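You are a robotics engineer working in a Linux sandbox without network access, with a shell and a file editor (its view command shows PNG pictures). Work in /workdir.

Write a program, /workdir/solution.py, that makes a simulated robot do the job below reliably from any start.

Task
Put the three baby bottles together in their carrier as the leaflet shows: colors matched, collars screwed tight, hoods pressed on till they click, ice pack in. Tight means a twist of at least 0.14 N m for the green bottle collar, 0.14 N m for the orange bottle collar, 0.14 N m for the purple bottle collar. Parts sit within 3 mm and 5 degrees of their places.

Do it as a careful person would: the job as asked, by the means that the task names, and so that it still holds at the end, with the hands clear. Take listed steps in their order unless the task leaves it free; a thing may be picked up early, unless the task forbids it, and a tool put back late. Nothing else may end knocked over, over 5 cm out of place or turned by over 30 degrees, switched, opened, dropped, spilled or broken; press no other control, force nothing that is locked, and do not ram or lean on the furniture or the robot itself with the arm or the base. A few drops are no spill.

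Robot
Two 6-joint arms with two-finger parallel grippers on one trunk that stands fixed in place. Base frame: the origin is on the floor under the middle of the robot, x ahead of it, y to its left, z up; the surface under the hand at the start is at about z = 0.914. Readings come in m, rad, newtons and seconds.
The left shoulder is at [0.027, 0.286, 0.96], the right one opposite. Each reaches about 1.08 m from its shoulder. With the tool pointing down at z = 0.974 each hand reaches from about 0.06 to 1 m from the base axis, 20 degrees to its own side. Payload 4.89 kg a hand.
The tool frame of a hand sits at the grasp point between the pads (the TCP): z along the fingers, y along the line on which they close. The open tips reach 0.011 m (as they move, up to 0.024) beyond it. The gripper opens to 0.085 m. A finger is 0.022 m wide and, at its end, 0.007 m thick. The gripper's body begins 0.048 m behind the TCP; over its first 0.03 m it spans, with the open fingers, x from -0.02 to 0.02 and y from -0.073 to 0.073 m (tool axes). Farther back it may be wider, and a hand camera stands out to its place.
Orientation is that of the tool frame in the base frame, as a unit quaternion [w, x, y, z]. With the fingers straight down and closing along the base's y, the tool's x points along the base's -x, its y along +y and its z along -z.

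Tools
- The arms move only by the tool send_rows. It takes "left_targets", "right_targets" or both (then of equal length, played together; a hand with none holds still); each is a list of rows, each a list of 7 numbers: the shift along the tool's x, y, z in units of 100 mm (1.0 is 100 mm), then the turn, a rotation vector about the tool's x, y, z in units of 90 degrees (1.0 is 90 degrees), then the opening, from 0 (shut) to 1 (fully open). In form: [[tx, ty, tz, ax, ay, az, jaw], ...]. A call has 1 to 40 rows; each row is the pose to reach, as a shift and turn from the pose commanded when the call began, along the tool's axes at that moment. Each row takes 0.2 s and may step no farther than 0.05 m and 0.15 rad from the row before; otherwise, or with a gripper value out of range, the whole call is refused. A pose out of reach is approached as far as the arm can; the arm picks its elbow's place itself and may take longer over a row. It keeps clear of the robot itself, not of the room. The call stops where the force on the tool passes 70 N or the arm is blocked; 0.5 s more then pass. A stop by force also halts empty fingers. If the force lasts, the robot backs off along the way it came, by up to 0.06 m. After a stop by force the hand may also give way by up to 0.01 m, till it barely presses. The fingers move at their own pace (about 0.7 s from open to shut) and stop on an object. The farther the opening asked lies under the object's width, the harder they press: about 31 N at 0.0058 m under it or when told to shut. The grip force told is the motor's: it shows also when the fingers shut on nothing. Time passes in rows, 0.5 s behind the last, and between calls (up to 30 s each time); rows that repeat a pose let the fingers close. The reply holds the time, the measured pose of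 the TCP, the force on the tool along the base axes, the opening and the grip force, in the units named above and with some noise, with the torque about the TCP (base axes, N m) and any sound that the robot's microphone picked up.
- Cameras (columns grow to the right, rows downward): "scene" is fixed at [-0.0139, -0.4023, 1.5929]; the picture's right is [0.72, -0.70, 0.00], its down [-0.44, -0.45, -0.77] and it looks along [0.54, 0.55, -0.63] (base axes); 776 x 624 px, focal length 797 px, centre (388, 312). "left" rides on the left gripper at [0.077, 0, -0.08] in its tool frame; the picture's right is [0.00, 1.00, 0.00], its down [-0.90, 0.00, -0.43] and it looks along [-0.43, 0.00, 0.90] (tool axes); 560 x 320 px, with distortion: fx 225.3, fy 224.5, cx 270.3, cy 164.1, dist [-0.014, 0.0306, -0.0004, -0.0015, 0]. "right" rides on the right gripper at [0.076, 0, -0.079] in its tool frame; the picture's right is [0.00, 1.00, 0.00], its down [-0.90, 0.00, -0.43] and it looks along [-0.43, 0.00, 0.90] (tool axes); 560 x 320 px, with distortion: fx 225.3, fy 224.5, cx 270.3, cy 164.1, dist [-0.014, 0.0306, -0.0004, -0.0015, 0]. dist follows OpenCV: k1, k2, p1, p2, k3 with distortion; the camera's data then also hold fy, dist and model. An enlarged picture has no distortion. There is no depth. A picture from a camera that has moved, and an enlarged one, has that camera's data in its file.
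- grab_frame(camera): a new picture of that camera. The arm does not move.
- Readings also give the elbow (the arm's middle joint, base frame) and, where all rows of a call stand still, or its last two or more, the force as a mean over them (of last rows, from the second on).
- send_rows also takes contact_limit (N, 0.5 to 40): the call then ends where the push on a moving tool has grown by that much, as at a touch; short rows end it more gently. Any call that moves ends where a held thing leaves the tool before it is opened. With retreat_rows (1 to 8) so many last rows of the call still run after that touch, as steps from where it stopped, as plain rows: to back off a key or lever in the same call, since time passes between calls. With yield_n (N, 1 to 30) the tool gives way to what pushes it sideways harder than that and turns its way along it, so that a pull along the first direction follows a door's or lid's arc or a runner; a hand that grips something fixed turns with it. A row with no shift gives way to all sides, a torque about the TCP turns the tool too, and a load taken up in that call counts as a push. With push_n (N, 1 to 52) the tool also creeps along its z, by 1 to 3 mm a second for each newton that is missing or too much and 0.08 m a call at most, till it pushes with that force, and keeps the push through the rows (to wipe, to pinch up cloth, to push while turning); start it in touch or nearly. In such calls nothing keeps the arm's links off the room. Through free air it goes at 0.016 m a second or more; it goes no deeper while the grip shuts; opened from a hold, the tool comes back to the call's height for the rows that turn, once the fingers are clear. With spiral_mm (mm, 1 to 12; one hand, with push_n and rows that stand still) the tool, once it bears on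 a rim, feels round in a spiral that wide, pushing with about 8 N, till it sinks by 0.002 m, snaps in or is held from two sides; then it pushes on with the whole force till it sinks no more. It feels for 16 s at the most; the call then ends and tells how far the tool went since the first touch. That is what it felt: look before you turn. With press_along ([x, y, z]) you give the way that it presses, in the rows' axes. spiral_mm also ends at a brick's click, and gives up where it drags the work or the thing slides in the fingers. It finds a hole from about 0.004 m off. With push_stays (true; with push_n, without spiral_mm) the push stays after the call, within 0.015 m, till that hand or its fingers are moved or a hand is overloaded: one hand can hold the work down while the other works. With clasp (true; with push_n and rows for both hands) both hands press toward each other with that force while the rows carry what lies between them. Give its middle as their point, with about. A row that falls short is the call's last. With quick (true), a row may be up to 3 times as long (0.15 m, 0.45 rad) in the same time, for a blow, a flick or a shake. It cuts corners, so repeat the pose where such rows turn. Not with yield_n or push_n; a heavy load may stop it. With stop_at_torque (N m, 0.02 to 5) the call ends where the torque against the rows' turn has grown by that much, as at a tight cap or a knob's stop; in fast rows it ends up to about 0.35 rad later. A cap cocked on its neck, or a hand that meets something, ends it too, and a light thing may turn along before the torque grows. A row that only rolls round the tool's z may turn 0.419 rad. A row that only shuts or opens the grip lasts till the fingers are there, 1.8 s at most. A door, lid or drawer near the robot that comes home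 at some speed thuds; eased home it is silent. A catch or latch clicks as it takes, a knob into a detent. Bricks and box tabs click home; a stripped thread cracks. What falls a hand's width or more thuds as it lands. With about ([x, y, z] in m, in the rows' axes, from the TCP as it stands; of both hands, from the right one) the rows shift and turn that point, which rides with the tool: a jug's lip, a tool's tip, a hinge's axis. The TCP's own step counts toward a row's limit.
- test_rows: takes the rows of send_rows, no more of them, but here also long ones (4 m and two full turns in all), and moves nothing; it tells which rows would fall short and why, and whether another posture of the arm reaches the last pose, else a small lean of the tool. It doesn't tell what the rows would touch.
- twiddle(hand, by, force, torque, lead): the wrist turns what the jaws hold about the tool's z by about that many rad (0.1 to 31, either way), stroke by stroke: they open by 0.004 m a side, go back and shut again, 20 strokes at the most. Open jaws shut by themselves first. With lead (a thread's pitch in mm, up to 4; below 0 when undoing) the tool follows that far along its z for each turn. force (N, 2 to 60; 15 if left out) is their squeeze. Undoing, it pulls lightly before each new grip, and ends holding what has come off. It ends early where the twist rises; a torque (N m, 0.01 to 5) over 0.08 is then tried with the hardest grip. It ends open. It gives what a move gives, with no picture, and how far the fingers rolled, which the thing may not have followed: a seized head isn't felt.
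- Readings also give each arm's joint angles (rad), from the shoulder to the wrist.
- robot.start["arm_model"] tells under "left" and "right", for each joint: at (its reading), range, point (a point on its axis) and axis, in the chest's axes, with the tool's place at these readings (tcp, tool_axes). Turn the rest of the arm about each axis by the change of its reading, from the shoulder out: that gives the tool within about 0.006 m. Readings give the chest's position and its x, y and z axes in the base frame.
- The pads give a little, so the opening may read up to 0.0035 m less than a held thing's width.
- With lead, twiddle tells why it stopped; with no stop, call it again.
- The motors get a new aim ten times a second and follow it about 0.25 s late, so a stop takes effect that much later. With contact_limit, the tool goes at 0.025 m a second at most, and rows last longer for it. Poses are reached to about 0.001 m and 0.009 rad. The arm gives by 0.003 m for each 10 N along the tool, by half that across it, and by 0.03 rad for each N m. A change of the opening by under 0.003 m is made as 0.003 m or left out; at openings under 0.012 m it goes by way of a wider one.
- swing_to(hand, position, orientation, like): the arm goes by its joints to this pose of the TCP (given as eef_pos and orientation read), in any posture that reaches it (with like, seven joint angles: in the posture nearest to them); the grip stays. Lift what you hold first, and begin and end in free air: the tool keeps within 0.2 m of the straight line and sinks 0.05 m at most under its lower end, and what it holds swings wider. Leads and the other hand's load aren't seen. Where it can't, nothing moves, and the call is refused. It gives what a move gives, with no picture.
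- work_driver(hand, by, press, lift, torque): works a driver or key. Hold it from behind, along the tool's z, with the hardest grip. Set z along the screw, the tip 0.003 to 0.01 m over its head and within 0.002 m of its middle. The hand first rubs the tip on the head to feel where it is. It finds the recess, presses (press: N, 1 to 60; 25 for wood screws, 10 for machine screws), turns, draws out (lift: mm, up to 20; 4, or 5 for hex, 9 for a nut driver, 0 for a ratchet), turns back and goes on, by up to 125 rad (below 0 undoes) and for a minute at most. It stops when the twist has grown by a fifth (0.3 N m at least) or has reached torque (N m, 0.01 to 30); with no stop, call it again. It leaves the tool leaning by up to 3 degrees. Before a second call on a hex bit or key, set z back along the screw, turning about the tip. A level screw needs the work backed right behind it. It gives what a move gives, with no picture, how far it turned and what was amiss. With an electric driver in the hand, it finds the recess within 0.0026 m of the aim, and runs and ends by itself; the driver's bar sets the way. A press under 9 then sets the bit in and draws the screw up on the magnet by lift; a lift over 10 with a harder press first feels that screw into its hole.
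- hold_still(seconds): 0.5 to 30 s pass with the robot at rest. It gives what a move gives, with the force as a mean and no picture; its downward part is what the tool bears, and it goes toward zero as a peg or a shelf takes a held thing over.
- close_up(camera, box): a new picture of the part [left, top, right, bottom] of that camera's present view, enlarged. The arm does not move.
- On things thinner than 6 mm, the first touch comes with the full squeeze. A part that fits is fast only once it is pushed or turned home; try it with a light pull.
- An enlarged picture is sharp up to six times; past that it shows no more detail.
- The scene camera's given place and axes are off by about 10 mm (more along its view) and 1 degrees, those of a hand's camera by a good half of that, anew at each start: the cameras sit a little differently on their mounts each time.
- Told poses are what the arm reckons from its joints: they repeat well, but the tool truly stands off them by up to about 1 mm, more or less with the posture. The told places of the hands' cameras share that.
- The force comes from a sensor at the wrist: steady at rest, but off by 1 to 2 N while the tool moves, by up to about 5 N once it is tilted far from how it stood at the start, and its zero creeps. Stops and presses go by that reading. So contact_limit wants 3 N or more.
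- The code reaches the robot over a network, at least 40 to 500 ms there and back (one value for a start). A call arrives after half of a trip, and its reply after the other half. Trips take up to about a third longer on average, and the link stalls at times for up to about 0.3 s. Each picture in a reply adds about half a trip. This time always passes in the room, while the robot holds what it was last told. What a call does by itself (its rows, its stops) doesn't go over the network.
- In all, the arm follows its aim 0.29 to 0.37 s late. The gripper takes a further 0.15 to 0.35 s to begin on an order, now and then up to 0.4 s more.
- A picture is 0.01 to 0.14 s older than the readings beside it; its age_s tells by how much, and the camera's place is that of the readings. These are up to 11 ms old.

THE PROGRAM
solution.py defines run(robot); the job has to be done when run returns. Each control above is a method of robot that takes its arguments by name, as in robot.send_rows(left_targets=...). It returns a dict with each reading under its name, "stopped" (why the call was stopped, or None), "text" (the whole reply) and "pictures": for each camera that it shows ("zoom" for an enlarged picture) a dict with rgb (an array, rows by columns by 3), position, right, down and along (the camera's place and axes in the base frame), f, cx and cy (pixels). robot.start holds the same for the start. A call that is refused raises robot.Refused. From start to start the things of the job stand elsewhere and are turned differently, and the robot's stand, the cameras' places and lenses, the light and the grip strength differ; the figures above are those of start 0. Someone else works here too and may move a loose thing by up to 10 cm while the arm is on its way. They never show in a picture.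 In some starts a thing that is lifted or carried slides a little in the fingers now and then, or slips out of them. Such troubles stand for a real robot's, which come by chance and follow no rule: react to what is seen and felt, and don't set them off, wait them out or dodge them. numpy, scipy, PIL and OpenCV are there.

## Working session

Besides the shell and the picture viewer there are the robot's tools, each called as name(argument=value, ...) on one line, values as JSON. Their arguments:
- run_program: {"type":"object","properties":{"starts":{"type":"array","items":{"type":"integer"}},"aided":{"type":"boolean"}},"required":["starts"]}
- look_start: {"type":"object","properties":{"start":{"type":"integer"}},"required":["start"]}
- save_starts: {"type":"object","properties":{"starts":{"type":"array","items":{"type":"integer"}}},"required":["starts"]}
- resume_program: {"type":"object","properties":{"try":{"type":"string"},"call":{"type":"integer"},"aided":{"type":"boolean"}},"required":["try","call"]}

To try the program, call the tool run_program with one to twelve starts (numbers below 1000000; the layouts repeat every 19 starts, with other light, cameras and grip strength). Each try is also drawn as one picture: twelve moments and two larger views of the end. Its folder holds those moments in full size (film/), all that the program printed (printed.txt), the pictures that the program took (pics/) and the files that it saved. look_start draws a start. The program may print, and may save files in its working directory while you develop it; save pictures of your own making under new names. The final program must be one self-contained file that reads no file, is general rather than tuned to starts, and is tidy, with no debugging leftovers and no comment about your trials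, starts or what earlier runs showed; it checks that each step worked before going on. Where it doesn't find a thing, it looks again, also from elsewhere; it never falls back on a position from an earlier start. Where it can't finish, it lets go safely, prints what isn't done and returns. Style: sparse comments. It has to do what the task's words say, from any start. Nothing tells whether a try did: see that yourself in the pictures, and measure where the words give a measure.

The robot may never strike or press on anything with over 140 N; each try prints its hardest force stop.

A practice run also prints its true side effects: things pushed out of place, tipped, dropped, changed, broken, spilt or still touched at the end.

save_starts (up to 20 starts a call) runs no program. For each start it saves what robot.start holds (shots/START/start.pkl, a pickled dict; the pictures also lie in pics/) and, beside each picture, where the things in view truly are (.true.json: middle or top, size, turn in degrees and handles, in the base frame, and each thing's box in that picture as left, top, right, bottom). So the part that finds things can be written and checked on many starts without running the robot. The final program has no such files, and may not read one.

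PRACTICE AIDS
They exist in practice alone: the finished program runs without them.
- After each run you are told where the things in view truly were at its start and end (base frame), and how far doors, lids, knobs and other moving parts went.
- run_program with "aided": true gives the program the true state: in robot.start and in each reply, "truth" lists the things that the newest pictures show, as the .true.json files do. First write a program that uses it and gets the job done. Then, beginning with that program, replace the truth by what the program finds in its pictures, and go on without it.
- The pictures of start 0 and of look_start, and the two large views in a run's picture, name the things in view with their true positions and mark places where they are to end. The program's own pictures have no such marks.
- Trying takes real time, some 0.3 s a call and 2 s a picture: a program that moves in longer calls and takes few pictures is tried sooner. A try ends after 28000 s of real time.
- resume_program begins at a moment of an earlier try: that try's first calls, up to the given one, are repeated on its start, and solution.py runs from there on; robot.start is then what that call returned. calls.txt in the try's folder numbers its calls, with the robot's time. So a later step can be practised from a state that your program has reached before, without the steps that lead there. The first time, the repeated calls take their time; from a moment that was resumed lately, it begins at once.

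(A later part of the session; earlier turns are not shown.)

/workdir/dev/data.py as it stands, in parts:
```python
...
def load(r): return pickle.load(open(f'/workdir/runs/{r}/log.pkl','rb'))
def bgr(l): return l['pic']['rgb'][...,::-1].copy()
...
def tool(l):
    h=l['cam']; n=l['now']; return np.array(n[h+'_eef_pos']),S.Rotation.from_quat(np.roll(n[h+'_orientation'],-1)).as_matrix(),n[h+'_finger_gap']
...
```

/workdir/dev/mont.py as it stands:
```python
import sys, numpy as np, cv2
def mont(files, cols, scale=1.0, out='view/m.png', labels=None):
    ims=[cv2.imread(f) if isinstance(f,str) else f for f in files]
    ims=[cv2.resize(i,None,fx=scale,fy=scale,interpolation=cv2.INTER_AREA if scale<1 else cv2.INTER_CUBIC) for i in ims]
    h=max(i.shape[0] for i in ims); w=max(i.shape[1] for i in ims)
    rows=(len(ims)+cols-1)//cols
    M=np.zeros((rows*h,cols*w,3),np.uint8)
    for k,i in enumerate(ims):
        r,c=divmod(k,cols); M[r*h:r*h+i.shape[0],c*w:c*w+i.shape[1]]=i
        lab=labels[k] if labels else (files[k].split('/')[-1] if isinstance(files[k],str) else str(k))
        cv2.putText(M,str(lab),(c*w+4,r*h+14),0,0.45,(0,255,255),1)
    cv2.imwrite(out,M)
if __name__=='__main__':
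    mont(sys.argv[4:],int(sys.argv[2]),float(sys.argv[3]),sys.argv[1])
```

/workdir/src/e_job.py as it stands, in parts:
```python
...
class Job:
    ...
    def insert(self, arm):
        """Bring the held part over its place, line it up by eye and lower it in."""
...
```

run_program(starts=[74,80,81,82,83,84,85,86], aided=true)

```text
start 74: the program ran to its end; ended at 1197 s after 795 calls; force stops 0; side effects: none; picture: runs/022_start74/film.png
truly, at the start (base frame, m): bottle carrier middle [0.472, 0.175, 0.932], turned -78.0 degrees; green travel bottle middle [0.52, 0.366, 0.969], turned -71.0 degrees; vent tube middle [0.5, 0.498, 0.977], turned -89.0 degrees; bottle nipple middle [0.434, -0.01, 0.934], turned -73.0 degrees; orange travel bottle middle [0.642, 0.311, 0.969], turned -74.0 degrees; vent tube middle [0.555, 0.499, 0.977], turned -89.0 degrees; bottle nipple middle [0.539, -0.023, 0.934], turned -103.0 degrees; purple travel bottle middle [0.428, 0.358, 0.969], turned -90.0 degrees; vent tube middle [0.61, 0.501, 0.977], turned -89.0 degrees; bottle nipple middle [0.613, -0.004, 0.934], turned -89.0 degrees; ice pack middle [0.369, 0.496, 0.951], turned -97.0 degrees; green bottle collar middle [0.603, -0.084, 0.924], turned -101.0 degrees; green bottle hood middle [0.519, -0.157, 0.937], turned -97.0 degrees; orange bottle collar middle [0.439, -0.113, 0.924], turned -85.0 degrees; orange bottle hood middle [0.728, -0.088, 0.937], turned -117.0 degrees; purple bottle collar middle [0.512, -0.092, 0.924], turned -84.0 degrees
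truly, at the end (base frame, m): bottle carrier middle [0.474, 0.176, 0.932], turned -77.0 degrees; green travel bottle middle [0.44, 0.248, 0.975], turned -64.0 degrees; vent tube middle [0.476, 0.094, 0.994], turned -87.0 degrees; orange travel bottle middle [0.457, 0.171, 0.975], turned 28.0 degrees; vent tube middle [0.457, 0.171, 0.994], turned -92.0 degrees; purple travel bottle middle [0.475, 0.095, 0.975], turned -129.0 degrees; vent tube middle [0.44, 0.248, 0.994], turned -77.0 degrees; ice pack middle [0.517, 0.185, 0.957], turned -77.0 degrees; green bottle collar middle [0.44, 0.248, 1.03], turned -96.0 degrees; green bottle hood middle [0.44, 0.248, 1.058], turned -85.0 degrees; orange bottle collar middle [0.457, 0.171, 1.03], turned -86.0 degrees; orange bottle hood middle [0.457, 0.171, 1.058], turned -105.0 degrees; purple bottle collar middle [0.475, 0.095, 1.03], turned -8.0 degrees; purple bottle hood middle [0.475, 0.095, 1.058], turned -79.0 degrees; vent drying stand middle [0.555, 0.499, 0.963], turned -89.0 degrees
orange bottle: stopped in row 4 (left hand): the held thing left the tool; the commanded pose is now the measured one
orange bottle: stopped in row 5 (left hand): the held thing left the tool; the commanded pose is now the measured one
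real 1680 cpu 39 sim 1197.2 calls 795

start 80: the program ran to its end; ended at 1045 s after 660 calls; force stops 0; side effects: none; picture: runs/022_start80/film.png
truly, at the start (base frame, m): bottle carrier middle [0.523, 0.18, 0.932], turned -83.0 degrees; green travel bottle middle [0.547, 0.383, 0.969], turned -110.0 degrees; vent tube middle [0.493, 0.495, 0.977], turned -56.0 degrees; bottle nipple middle [0.439, -0.037, 0.934], turned -68.0 degrees; orange travel bottle middle [0.725, 0.369, 0.969], turned -90.0 degrees; vent tube middle [0.539, 0.526, 0.977], turned -56.0 degrees; bottle nipple middle [0.513, 0.01, 0.934], turned -93.0 degrees; purple travel bottle middle [0.393, 0.305, 0.969], turned -103.0 degrees; vent tube middle [0.584, 0.557, 0.977], turned -56.0 degrees; bottle nipple middle [0.626, -0.021, 0.934], turned -93.0 degrees; ice pack middle [0.375, 0.548, 0.951], turned -87.0 degrees; green bottle collar middle [0.673, -0.089, 0.924], turned -90.0 degrees; green bottle hood middle [0.512, -0.197, 0.937], turned -107.0 degrees; orange bottle collar middle [0.348, -0.016, 0.924], turned -65.0 degrees; orange bottle hood middle [0.696, -0.194, 0.937], turned -121.0 degrees; purple bottle collar middle [0.582, -0.081, 0.924], turned -81.0 degrees
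truly, at the end (base frame, m): bottle carrier middle [0.523, 0.18, 0.932], turned -83.0 degrees; green travel bottle middle [0.496, 0.255, 0.975], turned -117.0 degrees; vent tube middle [0.516, 0.099, 0.994], turned -65.0 degrees; orange travel bottle middle [0.506, 0.178, 0.975], turned -135.0 degrees; vent tube middle [0.507, 0.178, 0.994], turned -56.0 degrees; purple travel bottle middle [0.516, 0.1, 0.975], turned -158.0 degrees; ice pack middle [0.568, 0.186, 0.957], turned -84.0 degrees; green bottle collar middle [0.496, 0.255, 1.03], turned -85.0 degrees; green bottle hood middle [0.496, 0.255, 1.058], turned -99.0 degrees; orange bottle collar middle [0.506, 0.178, 1.03], turned -57.0 degrees; orange bottle hood middle [0.506, 0.178, 1.058], turned -113.0 degrees; purple bottle collar middle [0.516, 0.1, 1.03], turned -80.0 degrees; purple bottle hood middle [0.516, 0.1, 1.058], turned -72.0 degrees; vent drying stand middle [0.539, 0.526, 0.963], turned -56.0 degrees
real 1552 cpu 26 sim 1045.1 calls 660

start 81: the program ran to its end; ended at 1197 s after 658 calls; force stops 0; side effects: none; picture: runs/022_start81/film.png
truly, at the start (base frame, m): bottle carrier middle [0.529, 0.182, 0.932], turned -73.0 degrees; green travel bottle middle [0.513, 0.374, 0.969], turned -80.0 degrees; vent tube middle [0.534, 0.489, 0.977], turned -56.0 degrees; bottle nipple middle [0.461, 0.002, 0.934], turned -87.0 degrees; orange travel bottle middle [0.666, 0.319, 0.969], turned -88.0 degrees; vent tube middle [0.579, 0.52, 0.977], turned -56.0 degrees; bottle nipple middle [0.523, -0.007, 0.934], turned -106.0 degrees; purple travel bottle middle [0.391, 0.394, 0.969], turned -127.0 degrees; vent tube middle [0.625, 0.551, 0.977], turned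 -56.0 degrees; bottle nipple middle [0.666, -0.002, 0.934], turned -115.0 degrees; ice pack middle [0.399, 0.565, 0.951], turned -74.0 degrees; green bottle collar middle [0.623, -0.088, 0.924], turned -87.0 degrees; green bottle hood middle [0.522, -0.177, 0.937], turned -111.0 degrees; orange bottle collar middle [0.358, -0.008, 0.924], turned -104.0 degrees; orange bottle hood middle [0.662, -0.189, 0.937], turned -95.0 degrees; purple bottle collar middle [0.543, -0.099, 0.924], turned -69.0 degrees
truly, at the end (base frame, m): bottle carrier middle [0.529, 0.182, 0.932], turned -73.0 degrees; green travel bottle middle [0.492, 0.251, 0.975], turned -81.0 degrees; vent tube middle [0.537, 0.101, 0.994], turned -56.0 degrees; orange travel bottle middle [0.512, 0.176, 0.975], turned -36.0 degrees; vent tube middle [0.512, 0.176, 0.994], turned -51.0 degrees; purple travel bottle middle [0.536, 0.102, 0.975], turned -83.0 degrees; vent tube middle [0.491, 0.251, 0.994], turned -59.0 degrees; ice pack middle [0.573, 0.196, 0.957], turned -73.0 degrees; green bottle collar middle [0.492, 0.251, 1.03], turned -78.0 degrees; green bottle hood middle [0.492, 0.251, 1.058], turned -93.0 degrees; orange bottle collar middle [0.512, 0.176, 1.03], turned -62.0 degrees; orange bottle hood middle [0.512, 0.176, 1.058], turned -123.0 degrees; purple bottle collar middle [0.536, 0.102, 1.03], turned -93.0 degrees; purple bottle hood middle [0.536, 0.102, 1.058], turned -140.0 degrees; vent drying stand middle [0.579, 0.52, 0.963], turned -56.0 degrees
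real 1701 cpu 26 sim 1197.0 calls 658

start 82: the program ran to its end; ended at 1472 s after 822 calls; force stops 0; side effects: none; picture: runs/022_start82/film.png
truly, at the start (base frame, m): bottle carrier middle [0.584, 0.177, 0.932], turned -76.0 degrees; green travel bottle middle [0.546, 0.423, 0.969], turned -75.0 degrees; vent tube middle [0.559, 0.516, 0.977], turned -89.0 degrees; bottle nipple middle [0.473, -0.036, 0.934], turned -84.0 degrees; orange travel bottle middle [0.647, 0.382, 0.969], turned -108.0 degrees; vent tube middle [0.614, 0.517, 0.977], turned -89.0 degrees; bottle nipple middle [0.532, -0.004, 0.934], turned -98.0 degrees; purple travel bottle middle [0.44, 0.356, 0.969], turned -114.0 degrees; vent tube middle [0.669, 0.518, 0.977], turned -89.0 degrees; bottle nipple middle [0.626, -0.006, 0.934], turned -86.0 degrees; ice pack middle [0.363, 0.394, 0.951], turned -93.0 degrees; green bottle collar middle [0.601, -0.074, 0.924], turned -69.0 degrees; green bottle hood middle [0.515, -0.157, 0.937], turned -95.0 degrees; orange bottle collar middle [0.376, -0.047, 0.924], turned -80.0 degrees; orange bottle hood middle [0.682, -0.116, 0.937], turned -125.0 degrees; purple bottle collar middle [0.444, -0.096, 0.924], turned -87.0 degrees
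truly, at the end (base frame, m): bottle carrier middle [0.584, 0.177, 0.932], turned -76.0 degrees; green travel bottle middle [0.549, 0.25, 0.975], turned -81.0 degrees; vent tube middle [0.586, 0.097, 0.994], turned -75.0 degrees; orange travel bottle middle [0.567, 0.174, 0.975], turned -59.0 degrees; vent tube middle [0.567, 0.175, 0.994], turned -87.0 degrees; purple travel bottle middle [0.587, 0.097, 0.975], turned -145.0 degrees; vent tube middle [0.55, 0.25, 0.994], turned -94.0 degrees; ice pack middle [0.628, 0.189, 0.957], turned -76.0 degrees; green bottle collar middle [0.549, 0.25, 1.03], turned -75.0 degrees; green bottle hood middle [0.549, 0.25, 1.058], turned -81.0 degrees; orange bottle collar middle [0.567, 0.174, 1.03], turned -110.0 degrees; orange bottle hood middle [0.567, 0.174, 1.058], turned -112.0 degrees; purple bottle collar middle [0.444, -0.096, 0.924], turned -87.0 degrees; purple bottle hood middle [0.368, -0.13, 0.937], turned -116.0 degrees; vent drying stand middle [0.614, 0.517, 0.963], turned -89.0 degrees
purple nipple: stopped in row 8 (right hand): the held thing left the tool; the commanded pose is now the measured one
Not done: purple nipple (the purple nipple could not be gripped)
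Not done: purple collar (not reached)
Not done: purple hood (not reached)
real 1728 cpu 44 sim 1471.4 calls 822

start 83: the program ran to its end; ended at 1086 s after 645 calls; force stops 0; side effects: none; picture: runs/022_start83/film.png
truly, at the start (base frame, m): bottle carrier middle [0.57, 0.163, 0.932], turned -96.0 degrees; green travel bottle middle [0.533, 0.364, 0.969], turned -95.0 degrees; vent tube middle [0.524, 0.494, 0.977], turned -58.0 degrees; bottle nipple middle [0.412, 0.003, 0.934], turned -108.0 degrees; orange travel bottle middle [0.627, 0.381, 0.969], turned -83.0 degrees; vent tube middle [0.571, 0.523, 0.977], turned -58.0 degrees; bottle nipple middle [0.529, -0.007, 0.934], turned -105.0 degrees; purple travel bottle middle [0.418, 0.285, 0.969], turned -66.0 degrees; vent tube middle [0.617, 0.553, 0.977], turned -58.0 degrees; bottle nipple middle [0.546, -0.071, 0.934], turned -100.0 degrees; ice pack middle [0.376, 0.529, 0.951], turned -69.0 degrees; green bottle collar middle [0.605, -0.102, 0.924], turned -89.0 degrees; green bottle hood middle [0.535, -0.161, 0.937], turned -69.0 degrees; orange bottle collar middle [0.339, -0.051, 0.924], turned -80.0 degrees; orange bottle hood middle [0.645, -0.194, 0.937], turned -95.0 degrees; purple bottle collar middle [0.455, -0.082, 0.924], turned -106.0 degrees
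truly, at the end (base frame, m): bottle carrier middle [0.57, 0.163, 0.932], turned -96.0 degrees; green travel bottle middle [0.56, 0.241, 0.975], turned -124.0 degrees; vent tube middle [0.544, 0.086, 0.994], turned -73.0 degrees; orange travel bottle middle [0.553, 0.165, 0.975], turned -53.0 degrees; vent tube middle [0.553, 0.165, 0.994], turned -72.0 degrees; purple travel bottle middle [0.544, 0.086, 0.975], turned -37.0 degrees; vent tube middle [0.56, 0.241, 0.994], turned -78.0 degrees; ice pack middle [0.614, 0.158, 0.957], turned -96.0 degrees; green bottle collar middle [0.56, 0.241, 1.03], turned -109.0 degrees; green bottle hood middle [0.56, 0.241, 1.058], turned -76.0 degrees; orange bottle collar middle [0.553, 0.165, 1.03], turned -55.0 degrees; orange bottle hood middle [0.553, 0.165, 1.058], turned -101.0 degrees; purple bottle collar middle [0.544, 0.086, 1.03], turned -112.0 degrees; purple bottle hood middle [0.544, 0.086, 1.058], turned -101.0 degrees; vent drying stand middle [0.571, 0.524, 0.963], turned -58.0 degrees
real 1689 cpu 27 sim 1086.3 calls 645

start 84: the program ran to its end; ended at 1027 s after 639 calls; force stops 0; side effects: none; picture: runs/022_start84/film.png
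truly, at the start (base frame, m): bottle carrier middle [0.501, 0.156, 0.932], turned -77.0 degrees; green travel bottle middle [0.556, 0.395, 0.969], turned -108.0 degrees; vent tube middle [0.494, 0.54, 0.977], turned -85.0 degrees; bottle nipple middle [0.346, 0.058, 0.934], turned -71.0 degrees; orange travel bottle middle [0.639, 0.325, 0.969], turned -80.0 degrees; vent tube middle [0.548, 0.544, 0.977], turned -85.0 degrees; bottle nipple middle [0.529, -0.019, 0.934], turned -104.0 degrees; purple travel bottle middle [0.391, 0.393, 0.969], turned -68.0 degrees; vent tube middle [0.603, 0.549, 0.977], turned -85.0 degrees; bottle nipple middle [0.597, -0.02, 0.934], turned -100.0 degrees; ice pack middle [0.413, 0.518, 0.951], turned -75.0 degrees; green bottle collar middle [0.638, -0.091, 0.924], turned -60.0 degrees; green bottle hood middle [0.543, -0.198, 0.937], turned -110.0 degrees; orange bottle collar middle [0.449, -0.124, 0.924], turned -116.0 degrees; orange bottle hood middle [0.628, -0.195, 0.937], turned -70.0 degrees; purple bottle collar middle [0.529, -0.118, 0.924], turned -76.0 degrees
truly, at the end (base frame, m): bottle carrier middle [0.501, 0.156, 0.932], turned -77.0 degrees; green travel bottle middle [0.468, 0.228, 0.975], turned -98.0 degrees; vent tube middle [0.501, 0.076, 0.994], turned -82.0 degrees; orange travel bottle middle [0.483, 0.152, 0.975], turned -123.0 degrees; vent tube middle [0.483, 0.152, 0.994], turned -85.0 degrees; purple travel bottle middle [0.501, 0.076, 0.975], turned -110.0 degrees; ice pack middle [0.546, 0.167, 0.957], turned -76.0 degrees; green bottle collar middle [0.468, 0.228, 1.03], turned -41.0 degrees; green bottle hood middle [0.468, 0.228, 1.058], turned -97.0 degrees; orange bottle collar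 middle [0.483, 0.152, 1.03], turned -105.0 degrees; orange bottle hood middle [0.483, 0.152, 1.058], turned -58.0 degrees; purple bottle collar middle [0.501, 0.076, 1.03], turned -34.0 degrees; purple bottle hood middle [0.501, 0.076, 1.058], turned -148.0 degrees; vent drying stand middle [0.548, 0.544, 0.963], turned -85.0 degrees
real 1486 cpu 26 sim 1027.2 calls 639

start 85: the program ran to its end; ended at 1037 s after 672 calls; force stops 0; side effects: none; picture: runs/022_start85/film.png
truly, at the start (base frame, m): bottle carrier middle [0.536, 0.18, 0.932], turned -111.0 degrees; green travel bottle middle [0.516, 0.411, 0.969], turned -89.0 degrees; vent tube middle [0.623, 0.545, 0.977], turned -121.0 degrees; bottle nipple middle [0.342, 0.101, 0.934], turned -105.0 degrees; orange travel bottle middle [0.586, 0.378, 0.969], turned -95.0 degrees; vent tube middle [0.67, 0.517, 0.977], turned -121.0 degrees; bottle nipple middle [0.448, -0.043, 0.934], turned -102.0 degrees; purple travel bottle middle [0.372, 0.252, 0.969], turned -54.0 degrees; vent tube middle [0.718, 0.488, 0.977], turned -121.0 degrees; bottle nipple middle [0.578, -0.013, 0.934], turned -75.0 degrees; ice pack middle [0.517, 0.531, 0.951], turned -89.0 degrees; green bottle collar middle [0.629, -0.084, 0.924], turned -102.0 degrees; green bottle hood middle [0.528, -0.161, 0.937], turned -91.0 degrees; orange bottle collar middle [0.377, -0.018, 0.924], turned -107.0 degrees; orange bottle hood middle [0.638, -0.2, 0.937], turned -96.0 degrees; purple bottle collar middle [0.511, -0.09, 0.924], turned -75.0 degrees
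truly, at the end (base frame, m): bottle carrier middle [0.536, 0.18, 0.932], turned -111.0 degrees; green travel bottle middle [0.547, 0.26, 0.975], turned -124.0 degrees; vent tube middle [0.52, 0.186, 0.994], turned -155.0 degrees; orange travel bottle middle [0.52, 0.186, 0.975], turned -86.0 degrees; vent tube middle [0.547, 0.26, 0.994], turned -155.0 degrees; purple travel bottle middle [0.492, 0.114, 0.975], turned -130.0 degrees; vent tube middle [0.492, 0.114, 0.994], turned -152.0 degrees; ice pack middle [0.579, 0.165, 0.957], turned -111.0 degrees; green bottle collar middle [0.547, 0.26, 1.03], turned -129.0 degrees; green bottle hood middle [0.547, 0.26, 1.058], turned -116.0 degrees; orange bottle collar middle [0.52, 0.186, 1.03], turned -129.0 degrees; orange bottle hood middle [0.52, 0.186, 1.058], turned -117.0 degrees; purple bottle collar middle [0.492, 0.114, 1.03], turned -52.0 degrees; purple bottle hood middle [0.492, 0.114, 1.058], turned -87.0 degrees
real 1508 cpu 27 sim 1036.5 calls 672

start 86: the program ran to its end; ended at 1008 s after 645 calls; force stops 0; side effects: none; picture: runs/022_start86/film.png
truly, at the start (base frame, m): bottle carrier middle [0.509, 0.168, 0.932], turned -107.0 degrees; green travel bottle middle [0.526, 0.378, 0.969], turned -86.0 degrees; vent tube middle [0.575, 0.499, 0.977], turned -81.0 degrees; bottle nipple middle [0.455, -0.004, 0.934], turned -98.0 degrees; orange travel bottle middle [0.647, 0.396, 0.969], turned -55.0 degrees; vent tube middle [0.63, 0.507, 0.977], turned -81.0 degrees; bottle nipple middle [0.549, -0.002, 0.934], turned -97.0 degrees; purple travel bottle middle [0.375, 0.387, 0.969], turned -81.0 degrees; vent tube middle [0.684, 0.515, 0.977], turned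 -81.0 degrees; bottle nipple middle [0.637, -0.019, 0.934], turned -80.0 degrees; ice pack middle [0.465, 0.537, 0.951], turned -79.0 degrees; green bottle collar middle [0.617, -0.092, 0.924], turned -69.0 degrees; green bottle hood middle [0.535, -0.193, 0.937], turned -104.0 degrees; orange bottle collar middle [0.382, -0.011, 0.924], turned -93.0 degrees; orange bottle hood middle [0.714, -0.177, 0.937], turned -96.0 degrees; purple bottle collar middle [0.483, -0.08, 0.924], turned -62.0 degrees
truly, at the end (base frame, m): bottle carrier middle [0.509, 0.168, 0.932], turned -107.0 degrees; green travel bottle middle [0.515, 0.247, 0.975], turned -114.0 degrees; vent tube middle [0.47, 0.1, 0.994], turned -104.0 degrees; orange travel bottle middle [0.492, 0.173, 0.975], turned -33.0 degrees; vent tube middle [0.491, 0.173, 0.994], turned -105.0 degrees; purple travel bottle middle [0.47, 0.1, 0.975], turned -58.0 degrees; vent tube middle [0.515, 0.248, 0.994], turned -110.0 degrees; ice pack middle [0.553, 0.155, 0.957], turned -107.0 degrees; green bottle collar middle [0.515, 0.247, 1.03], turned -89.0 degrees; green bottle hood middle [0.515, 0.247, 1.058], turned -122.0 degrees; orange bottle collar middle [0.492, 0.173, 1.03], turned -108.0 degrees; orange bottle hood middle [0.492, 0.173, 1.058], turned -114.0 degrees; purple bottle collar middle [0.47, 0.1, 1.03], turned -80.0 degrees; purple bottle hood middle [0.47, 0.1, 1.058], turned -122.0 degrees; vent drying stand middle [0.63, 0.507, 0.963], turned -81.0 degrees
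real 1532 cpu 26 sim 1008.0 calls 645
```

```bash
cd /workdir && grep -n -A60 "held thing left" runs/022_start82/trace.txt | cut -c1-200 | head -90
```

```text
70: 411.9 #257    ! send_rows rows<go<move stopped in row 8 (right hand): the held thing left the tool; the commanded pose is now the measured one ['heard: thud']
71- 439.3 #274 identify purple nipple True [ 906.7 -121.4  924.9] tilt 109 score 0.88 err [ 0.7  0.6 -0.1] true tilt 108
72- 439.3 #275 test right hand would fall short: row 1, 2 (row 1: joint 3 at its end (1 is at the shoulder); short by 0.119 m and 0.838 rad; another posture of the arm re
73- 451.9 #281 follow purple nipple shift 1.6 0.83 err [-0.7  1.  -0.1] true tilt 108
74- 459.2 #286 follow purple nipple shift 0.4 0.63 err [-0.8  1.  -0.1] true tilt 108
75- 490.9 #304 identify purple nipple True [ 907.2 -120.9  924.9] tilt 109 score 0.90 err [ 1.2  1.1 -0.1] true tilt 108
76- 490.9 #305 test right hand would fall short: row 1, 2 (row 1: joint 3 at its end (1 is at the shoulder); short by 0.071 m and 0.541 rad; another posture of the arm re
77- 504.1 #311 follow purple nipple shift 2.1 0.82 err [-0.5  1.  -0.1] true tilt 108
78- 508.8 #314 follow purple nipple shift 0.7 0.64 err [-0.7  0.8 -0.1] true tilt 108
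79- 540.8 #332 identify purple nipple True [ 907.1 -120.7  924.9] tilt 109 score 0.90 err [ 1.1  1.3 -0.1] true tilt 108
80- 540.8 #333 test right hand would fall short: row 1, 2 (row 1: joint 3 at its end (1 is at the shoulder); short by 0.076 m and 0.576 rad; another posture of the arm re
81- 553.8 #339 follow purple nipple shift 2.3 0.81 err [-0.6  0.9 -0.1] true tilt 108
82- 558.4 #342 follow purple nipple shift 0.6 0.62 err [-0.8  0.9 -0.1] true tilt 108
83- 590.0 #360 identify purple nipple True [ 907.  -120.8  924.9] tilt 109 score 0.90 err [ 1.   1.2 -0.1] true tilt 108
84- 590.0 #361 test right hand would fall short: row 1, 2 (row 1: joint 3 at its end (1 is at the shoulder); short by 0.076 m and 0.576 rad; another posture of the arm re
85- 603.2 #367 follow purple nipple shift 1.8 0.84 err [-0.4  0.9 -0.1] true tilt 108
86- 610.7 #372 follow purple nipple shift 0.5 0.65 err [-0.5  0.8 -0.1] true tilt 108
87- 642.6 #390 identify purple nipple True [ 906.8 -120.7  924.9] tilt 109 score 0.90 err [ 0.8  1.3 -0.1] true tilt 108
88- 642.6 #391 test right hand would fall short: row 1, 2 (row 1: joint 3 at its end (1 is at the shoulder); short by 0.076 m and 0.576 rad; another posture of the arm re
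89- 655.7 #397 follow purple nipple shift 1.9 0.82 err [-0.7  0.9 -0.1] true tilt 108
90- 663.1 #402 follow purple nipple shift 0.6 0.65 err [-0.8  0.6 -0.1] true tilt 108
91- 663.1 #402    TROUBLE in take the purple nipple could not be gripped
92- 695.4 #420 identify purple nipple True [ 907.  -120.9  924.9] tilt 109 score 0.88 err [ 1.   1.1 -0.1] true tilt 108
93- 695.4 #421 test right hand would fall short: row 1, 2 (row 1: joint 3 at its end (1 is at the shoulder); short by 0.076 m and 0.576 rad; another posture of the arm re
94- 708.5 #427 follow purple nipple shift 1.9 0.83 err [-0.5  0.9 -0.1] true tilt 108
95- 713.2 #430 follow purple nipple shift 0.5 0.63 err [-0.6  1.  -0.1] true tilt 108
96- 745.8 #448 identify purple nipple True [ 907.  -121.   924.9] tilt 109 score 0.89 err [ 1.   1.  -0.1] true tilt 108
97- 745.8 #449 test right hand would fall short: row 1, 2 (row 1: joint 3 at its end (1 is at the shoulder); short by 0.071 m and 0.541 rad; another posture of the arm re
98- 759.0 #455 follow purple nipple shift 2.3 0.82 err [-0.7  1.  -0.1] true tilt 108
99- 766.5 #460 follow purple nipple shift 1.0 0.63 err [-0.6  0.8 -0.1] true tilt 108
100- 798.7 #478 identify purple nipple True [ 907.1 -120.8  924.9] tilt 109 score 0.89 err [ 1.1  1.2 -0.1] true tilt 108
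101- 798.7 #479 test right hand would fall short: row 1, 2 (row 1: joint 3 at its end (1 is at the shoulder); short by 0.071 m and 0.541 rad; another posture of the arm re
102- 811.5 #485 follow purple nipple shift 2.2 0.83 err [-0.7  1.  -0.1] true tilt 108
103- 817.6 #489 follow purple nipple shift 0.4 0.64 err [-0.6  0.9 -0.1] true tilt 108
104- 849.2 #507 identify purple nipple True [ 906.9 -120.7  924.9] tilt 109 score 0.90 err [ 0.9  1.3 -0.1] true tilt 108
105- 849.2 #508 test right hand would fall short: row 1, 2 (row 1: joint 3 at its end (1 is at the shoulder); short by 0.076 m and 0.576 rad; another posture of the arm re
106- 862.2 #514 follow purple nipple shift 2.1 0.83 err [-0.6  1.  -0.1] true tilt 108
107- 868.3 #518 follow purple nipple shift 0.5 0.62 err [-0.6  0.9 -0.1] true tilt 108
108- 900.1 #536 identify purple nipple True [ 907.  -121.   924.9] tilt 109 score 0.89 err [ 1.   1.  -0.1] true tilt 108
109- 900.1 #537 test right hand would fall short: row 1, 2 (row 1: joint 3 at its end (1 is at the shoulder); short by 0.076 m and 0.576 rad; another posture of the arm re
110- 913.1 #543 follow purple nipple shift 2.0 0.83 err [-0.6  1.  -0.1] true tilt 108
111- 919.0 #547 follow purple nipple shift 1.1 0.64 err [-0.7  0.5 -0.1] true tilt 108
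112- 919.0 #547    TROUBLE in take the purple nipple could not be gripped
113- 938.5 #556 follow green collar shift 1.3 0.73 err [-0.4 -0.7  0.2] true tilt 0
114- 943.6 #559 follow green collar shift 0.2 0.73 err [-0.3 -0.9  0.2] true tilt 0
115- 946.8 #560 take green collar left gap 0.0443 41.8 yaw 0.00 lean 0
116- 950.6 #563 measure_hold [-0.1 -0.8 12.8] pitch -0.0 0.88 err [ 0.5 -1.5 -0.1] true tilt 0
117- 954.6 #566 measure_hold [ 0.  -0.9 12.8] pitch -0.0 0.71 err [ 0.3 -0.9  0.2] true tilt 0
118- 956.7 #568 measure_hold [ 0.2 -0.7 12.8] pitch 0.0 0.75 err [ 0.6 -0.8 -0.6] true tilt 0
119- 965.4 #572 lower short 0.5 yaw -0.00 F [ 0.9 -0.8  1.6]
120- 970.2 #576 confirm green collar err [-1.1 -2.3 -0.8] true tilt 0
121- 995.7 #585 roll stroke 1.0428 0.04 j -2.50 
122-1020.2 #591 roll stroke 1.0441 0.01 j -2.49 
123-1041.0 #599 roll stroke 1.0449 -0.05 j -0.16 stopped in row 20 (left hand): the torque grew by the amount
124-1046.8 #603 run_down green collar
125-1058.5 #611 follow orange collar shift 0.4 0.78 err [0.1 1.1 0.2] true tilt 0
126-1065.3 #615 follow orange collar shift 0.3 0.78 err [-0.2  1.1  0.2] true tilt 0
127-1068.5 #616 take orange collar right gap 0.0447 41.8 yaw 0.78 lean 1
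128-1072.3 #619 measure_hold [ 0.5  0.7 12.9] pitch -0.0 0.83 err [0.3 0.8 0.2] true tilt 0
129-1072.3 #620 test right hand would fall short: row 1 (row 1: joint 3 at its end (1 is at the shoulder); short by 0.012 m and 0.017 rad; another posture of the arm reach
130-1076.0 #622 measure_hold [ 0.3  0.7 12.9] pitch 0.0 0.85 err [ 0.3  0.2 -0.2] true tilt 1
```

View /workdir/runs/022_start82/film.png

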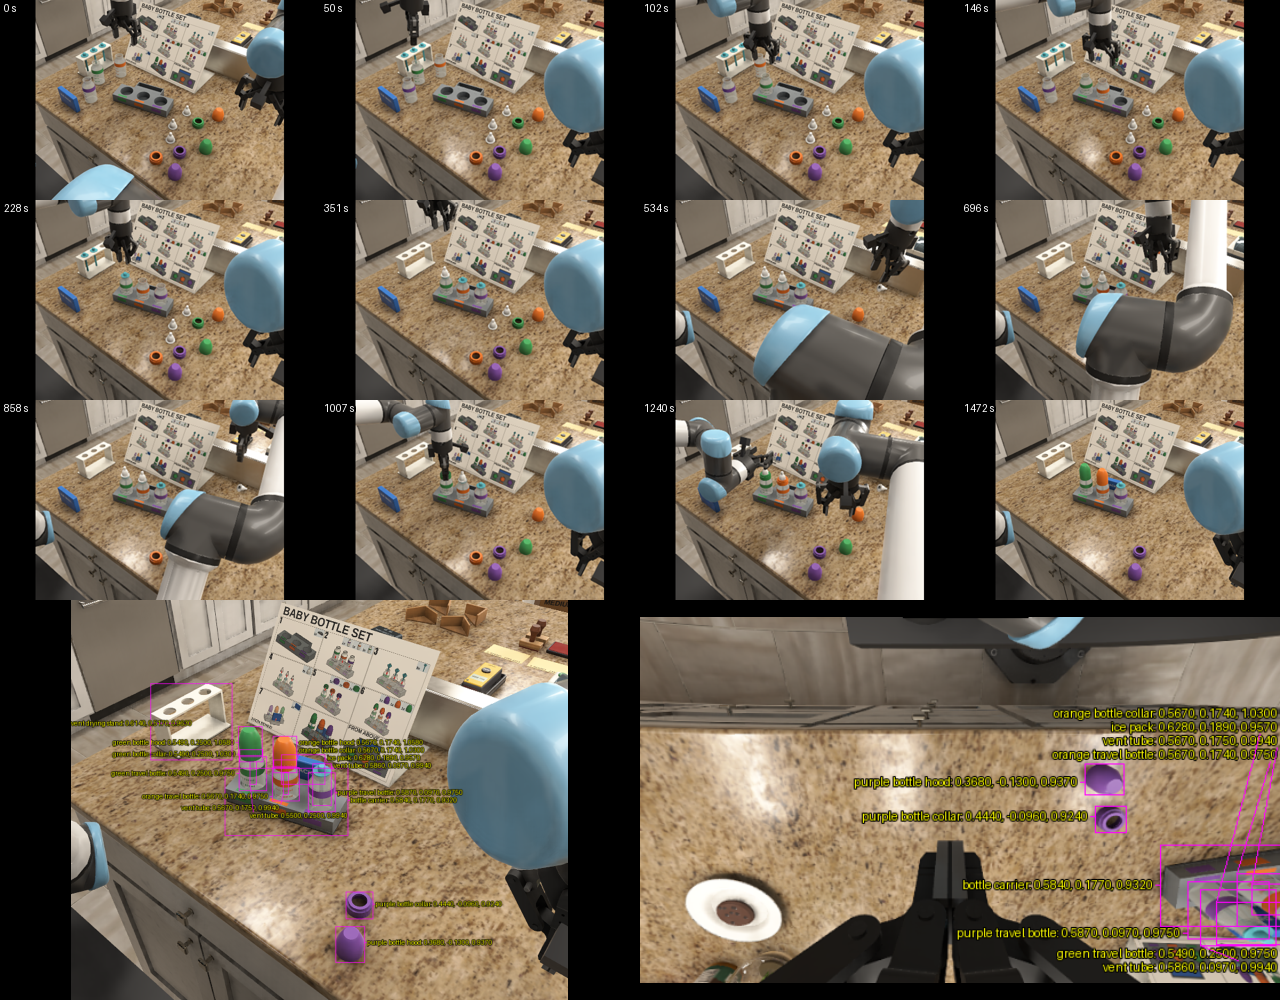

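```bash
cd /workdir && sed -n 60,70p runs/022_start82/trace.txt | cut -c1-220; sed -n 275,290p runs/022_start82/calls.txt | cut -c1-260; cat dev/data.py | head -60
```

```text
 371.1 #229 take orange nipple right gap 0.0248 41.2 yaw 0.26 lean 0
 374.8 #232 measure_hold [0.2 0.8 8.1] pitch 0.0 0.46 err [ 0.1  0.9 -0.1] true tilt 0
 374.8 #233 test right hand would fall short: row 1 (row 1: joint 3 at its end (1 is at the shoulder); short by 0.018 m and 0.0 rad; another posture of the arm reaches
 378.0 #235 measure_hold [0.3 1.4 8.1] pitch 0.0 0.16 err [ 0.5  1.1 -0.1] true tilt 1
 380.3 #237 measure_hold [0.5 0.7 8.1] pitch 0.0 0.56 err [-0.4  0.2  0.1] true tilt 1
 387.5 #241 lower short 0.1 yaw 0.00 F [ 0.9 -0.4  1. ]
 392.3 #245 confirm orange nipple err [ 0.4 -0.3  0.3] true tilt 0
 399.7 #251 follow purple nipple shift 0.3 0.84 err [0.3 0.9 0.3] true tilt 0
 406.3 #255 follow purple nipple shift 0.5 0.82 err [0.5 1.4 0.3] true tilt 0
 409.4 #256 take purple nipple right gap 0.0244 41.9 yaw 0.27 lean 0
 411.9 #257    ! send_rows rows<go<move stopped in row 8 (right hand): the held thing left the tool; the commanded pose is now the measured one ['heard: thud']
275 441.6 s test_rows
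276 443.6 s send_rows
277 445.6 s send_rows
278 447.6 s send_rows
279 449.7 s send_rows
280 451.9 s send_rows
281 452.2 s grab_frame
282 454.1 s send_rows
283 455.4 s send_rows
284 456.8 s send_rows
285 459.2 s send_rows
286 459.5 s grab_frame
287 463.1 s send_rows
288 465.3 s send_rows
289 467.3 s send_rows
290 469.4 s send_rows
import pickle,glob,numpy as np,sys,re
sys.path.insert(0,'/workdir/dev'); sys.path.insert(0,'/workdir')
from mont import mont
np.set_printoptions(precision=2,suppress=True,linewidth=200)
RUNS=['013_start3']+[f'014_start{s}' for s in (0,1,2,4,5,6,7,9,12,14,15,18)]
def load(r): return pickle.load(open(f'/workdir/runs/{r}/log.pkl','rb'))
def bgr(l): return l['pic']['rgb'][...,::-1].copy()
import types,os,time
S=types.ModuleType('S'); sys.modules['S']=S
exec(compile(''.join(open(f).read() for f in sorted(glob.glob('/workdir/src/[a-e]*.py'))),'src','exec'),S.__dict__)
def tool(l):
    h=l['cam']; n=l['now']; return np.array(n[h+'_eef_pos']),S.Rotation.from_quat(np.roll(n[h+'_orientation'],-1)).as_matrix(),n[h+'_finger_gap']
def view(l,cal=None):
    v=S.View(l['pic'],*tool(l))
    return v.adjust(*cal[l['cam']]) if cal else v
def cal(r,L=None):
    f=f'/workdir/dev/cache/{r}.cal'
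    if not os.path.exists(f):
        os.makedirs('/workdir/dev/cache',exist_ok=True); L=L or load(r); c={}
        for h,m in (('left',(.52,.3,0)),('right',(.5,-.06,0))):
            c[h]=S.calibrate([view(l) for l in L if l['tag'] in('survey','start') and l['cam']==h][:6],np.array(m))
        pickle.dump(c,open(f,'wb'))
    return pickle.load(open(f,'rb'))
PAL=dict(green=(0,255,0),orange=(0,128,255),purple=(255,0,200),teal=(255,255,0),blue=(255,0,0),pale=(200,200,200))
def classes(v):
    im=sum(v.map(k)[...,None]*np.array(c) for k,c in PAL.items())+v.map('worktop')[...,None]*np.array([20,40,60])
    return np.clip(im*(.4+.6*v.map('open')[...,None])+(1-v.map('open')[...,None])*np.array([0,0,70]),0,255).astype(np.uint8)
KINDS={'travel bottle':'bottle','vent':'vent','nipple':'nipple','collar':'collar','hood':'hood','ice':'ice pack','carrier':'carrier'}
def kindcol(t):
    k=[v for n,v in KINDS.items() if n in t['name']][0]
    return k,{'vent':'teal','nipple':'pale','ice pack':'blue','carrier':'pale'}.get(k,t['name'].split()[0])
def body(t):
    k,c=kindcol(t); return S.Body(S.shape_of(k,c),np.array([*t['centre'][:2],t['foot_top_z'][0]]),S.turn(S.UP*np.radians(t['yaw'])))
def draw(v,bodies,z=3,pad=25,covers=(),crop=True):
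    im=cv2.resize(v.rgb[...,::-1],None,fx=z,fy=z,interpolation=cv2.INTER_CUBIC); P=[]
    for b,col in zip(bodies,[(0,255,255),(255,0,0),(0,0,255)]*9):
        for c,(p,n) in b.edges(v,covers).items():
            for q in v.project(p): cv2.circle(im,tuple(((q+.5)*z-.5).round().astype(int).tolist()),1,col,-1); P.append(q)
    if not P or not crop: return im
    lo=np.maximum((np.min(P,0)-pad)*z,0).astype(int); hi=((np.max(P,0)+pad)*z).astype(int)
    return im[lo[1]:hi[1],lo[0]:hi[0]]
import cv2
def view2(l):
    v=S.View(l['pic'],*tool(l)); return v.adjust(*l['cal'])
def heldbody(l):
    n,p,R=l['held']; w,_,k=n.partition(' ') if n!='ice pack' else ('','',n)
    c={'vent':'teal','nipple':'pale','ice pack':'blue'}.get(k,w); return S.Body(S.shape_of(k,c),p,R).carried(*tool(l)[:2])
```

```bash
cd /workdir && python - <<'E'
import sys; sys.path.insert(0,'dev')
from data import *
L=load('022_start82')
ls=[l for l in L if l['n'] in (262,274,281,286)]
for l in ls: print(l['n'],l['tag'],tool(l)[0],tool(l)[1][:,2],tool(l)[1][:,1],l['now']['right_ft_force'])
mont([bgr(l) for l in ls],2,1.2,out='/tmp/a.png')
E
ls runs/022_start82/film
```

```text
262 look_round<seek<install [ 0.62 -0.    1.24] [ 0.  0. -1.] [-0.  1.  0.] [0.5, -0.1, 0.0]
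274 look_round<seek<install [0.58 0.05 1.19] [-0.11 -0.21 -0.97] [ 0.2   0.95 -0.23] [0.3, 0.3, 0.4]
281 follow<take<install [ 0.9  -0.12  1.01] [ 0.17 -0.03 -0.98] [-0.64 -0.77 -0.09] [0.8, -0.4, -0.1]
286 follow<take<install [ 0.9  -0.12  0.96] [ 0.1  -0.06 -0.99] [-0.65 -0.76 -0.02] [-0.6, -0.1, 1.4]
00_0s.png
01_50s.png
02_102s.png
03_146s.png
04_228s.png
05_351s.png
06_534s.png
07_696s.png
08_858s.png
09_1007s.png
10_1240s.png
11_1472s.png
```

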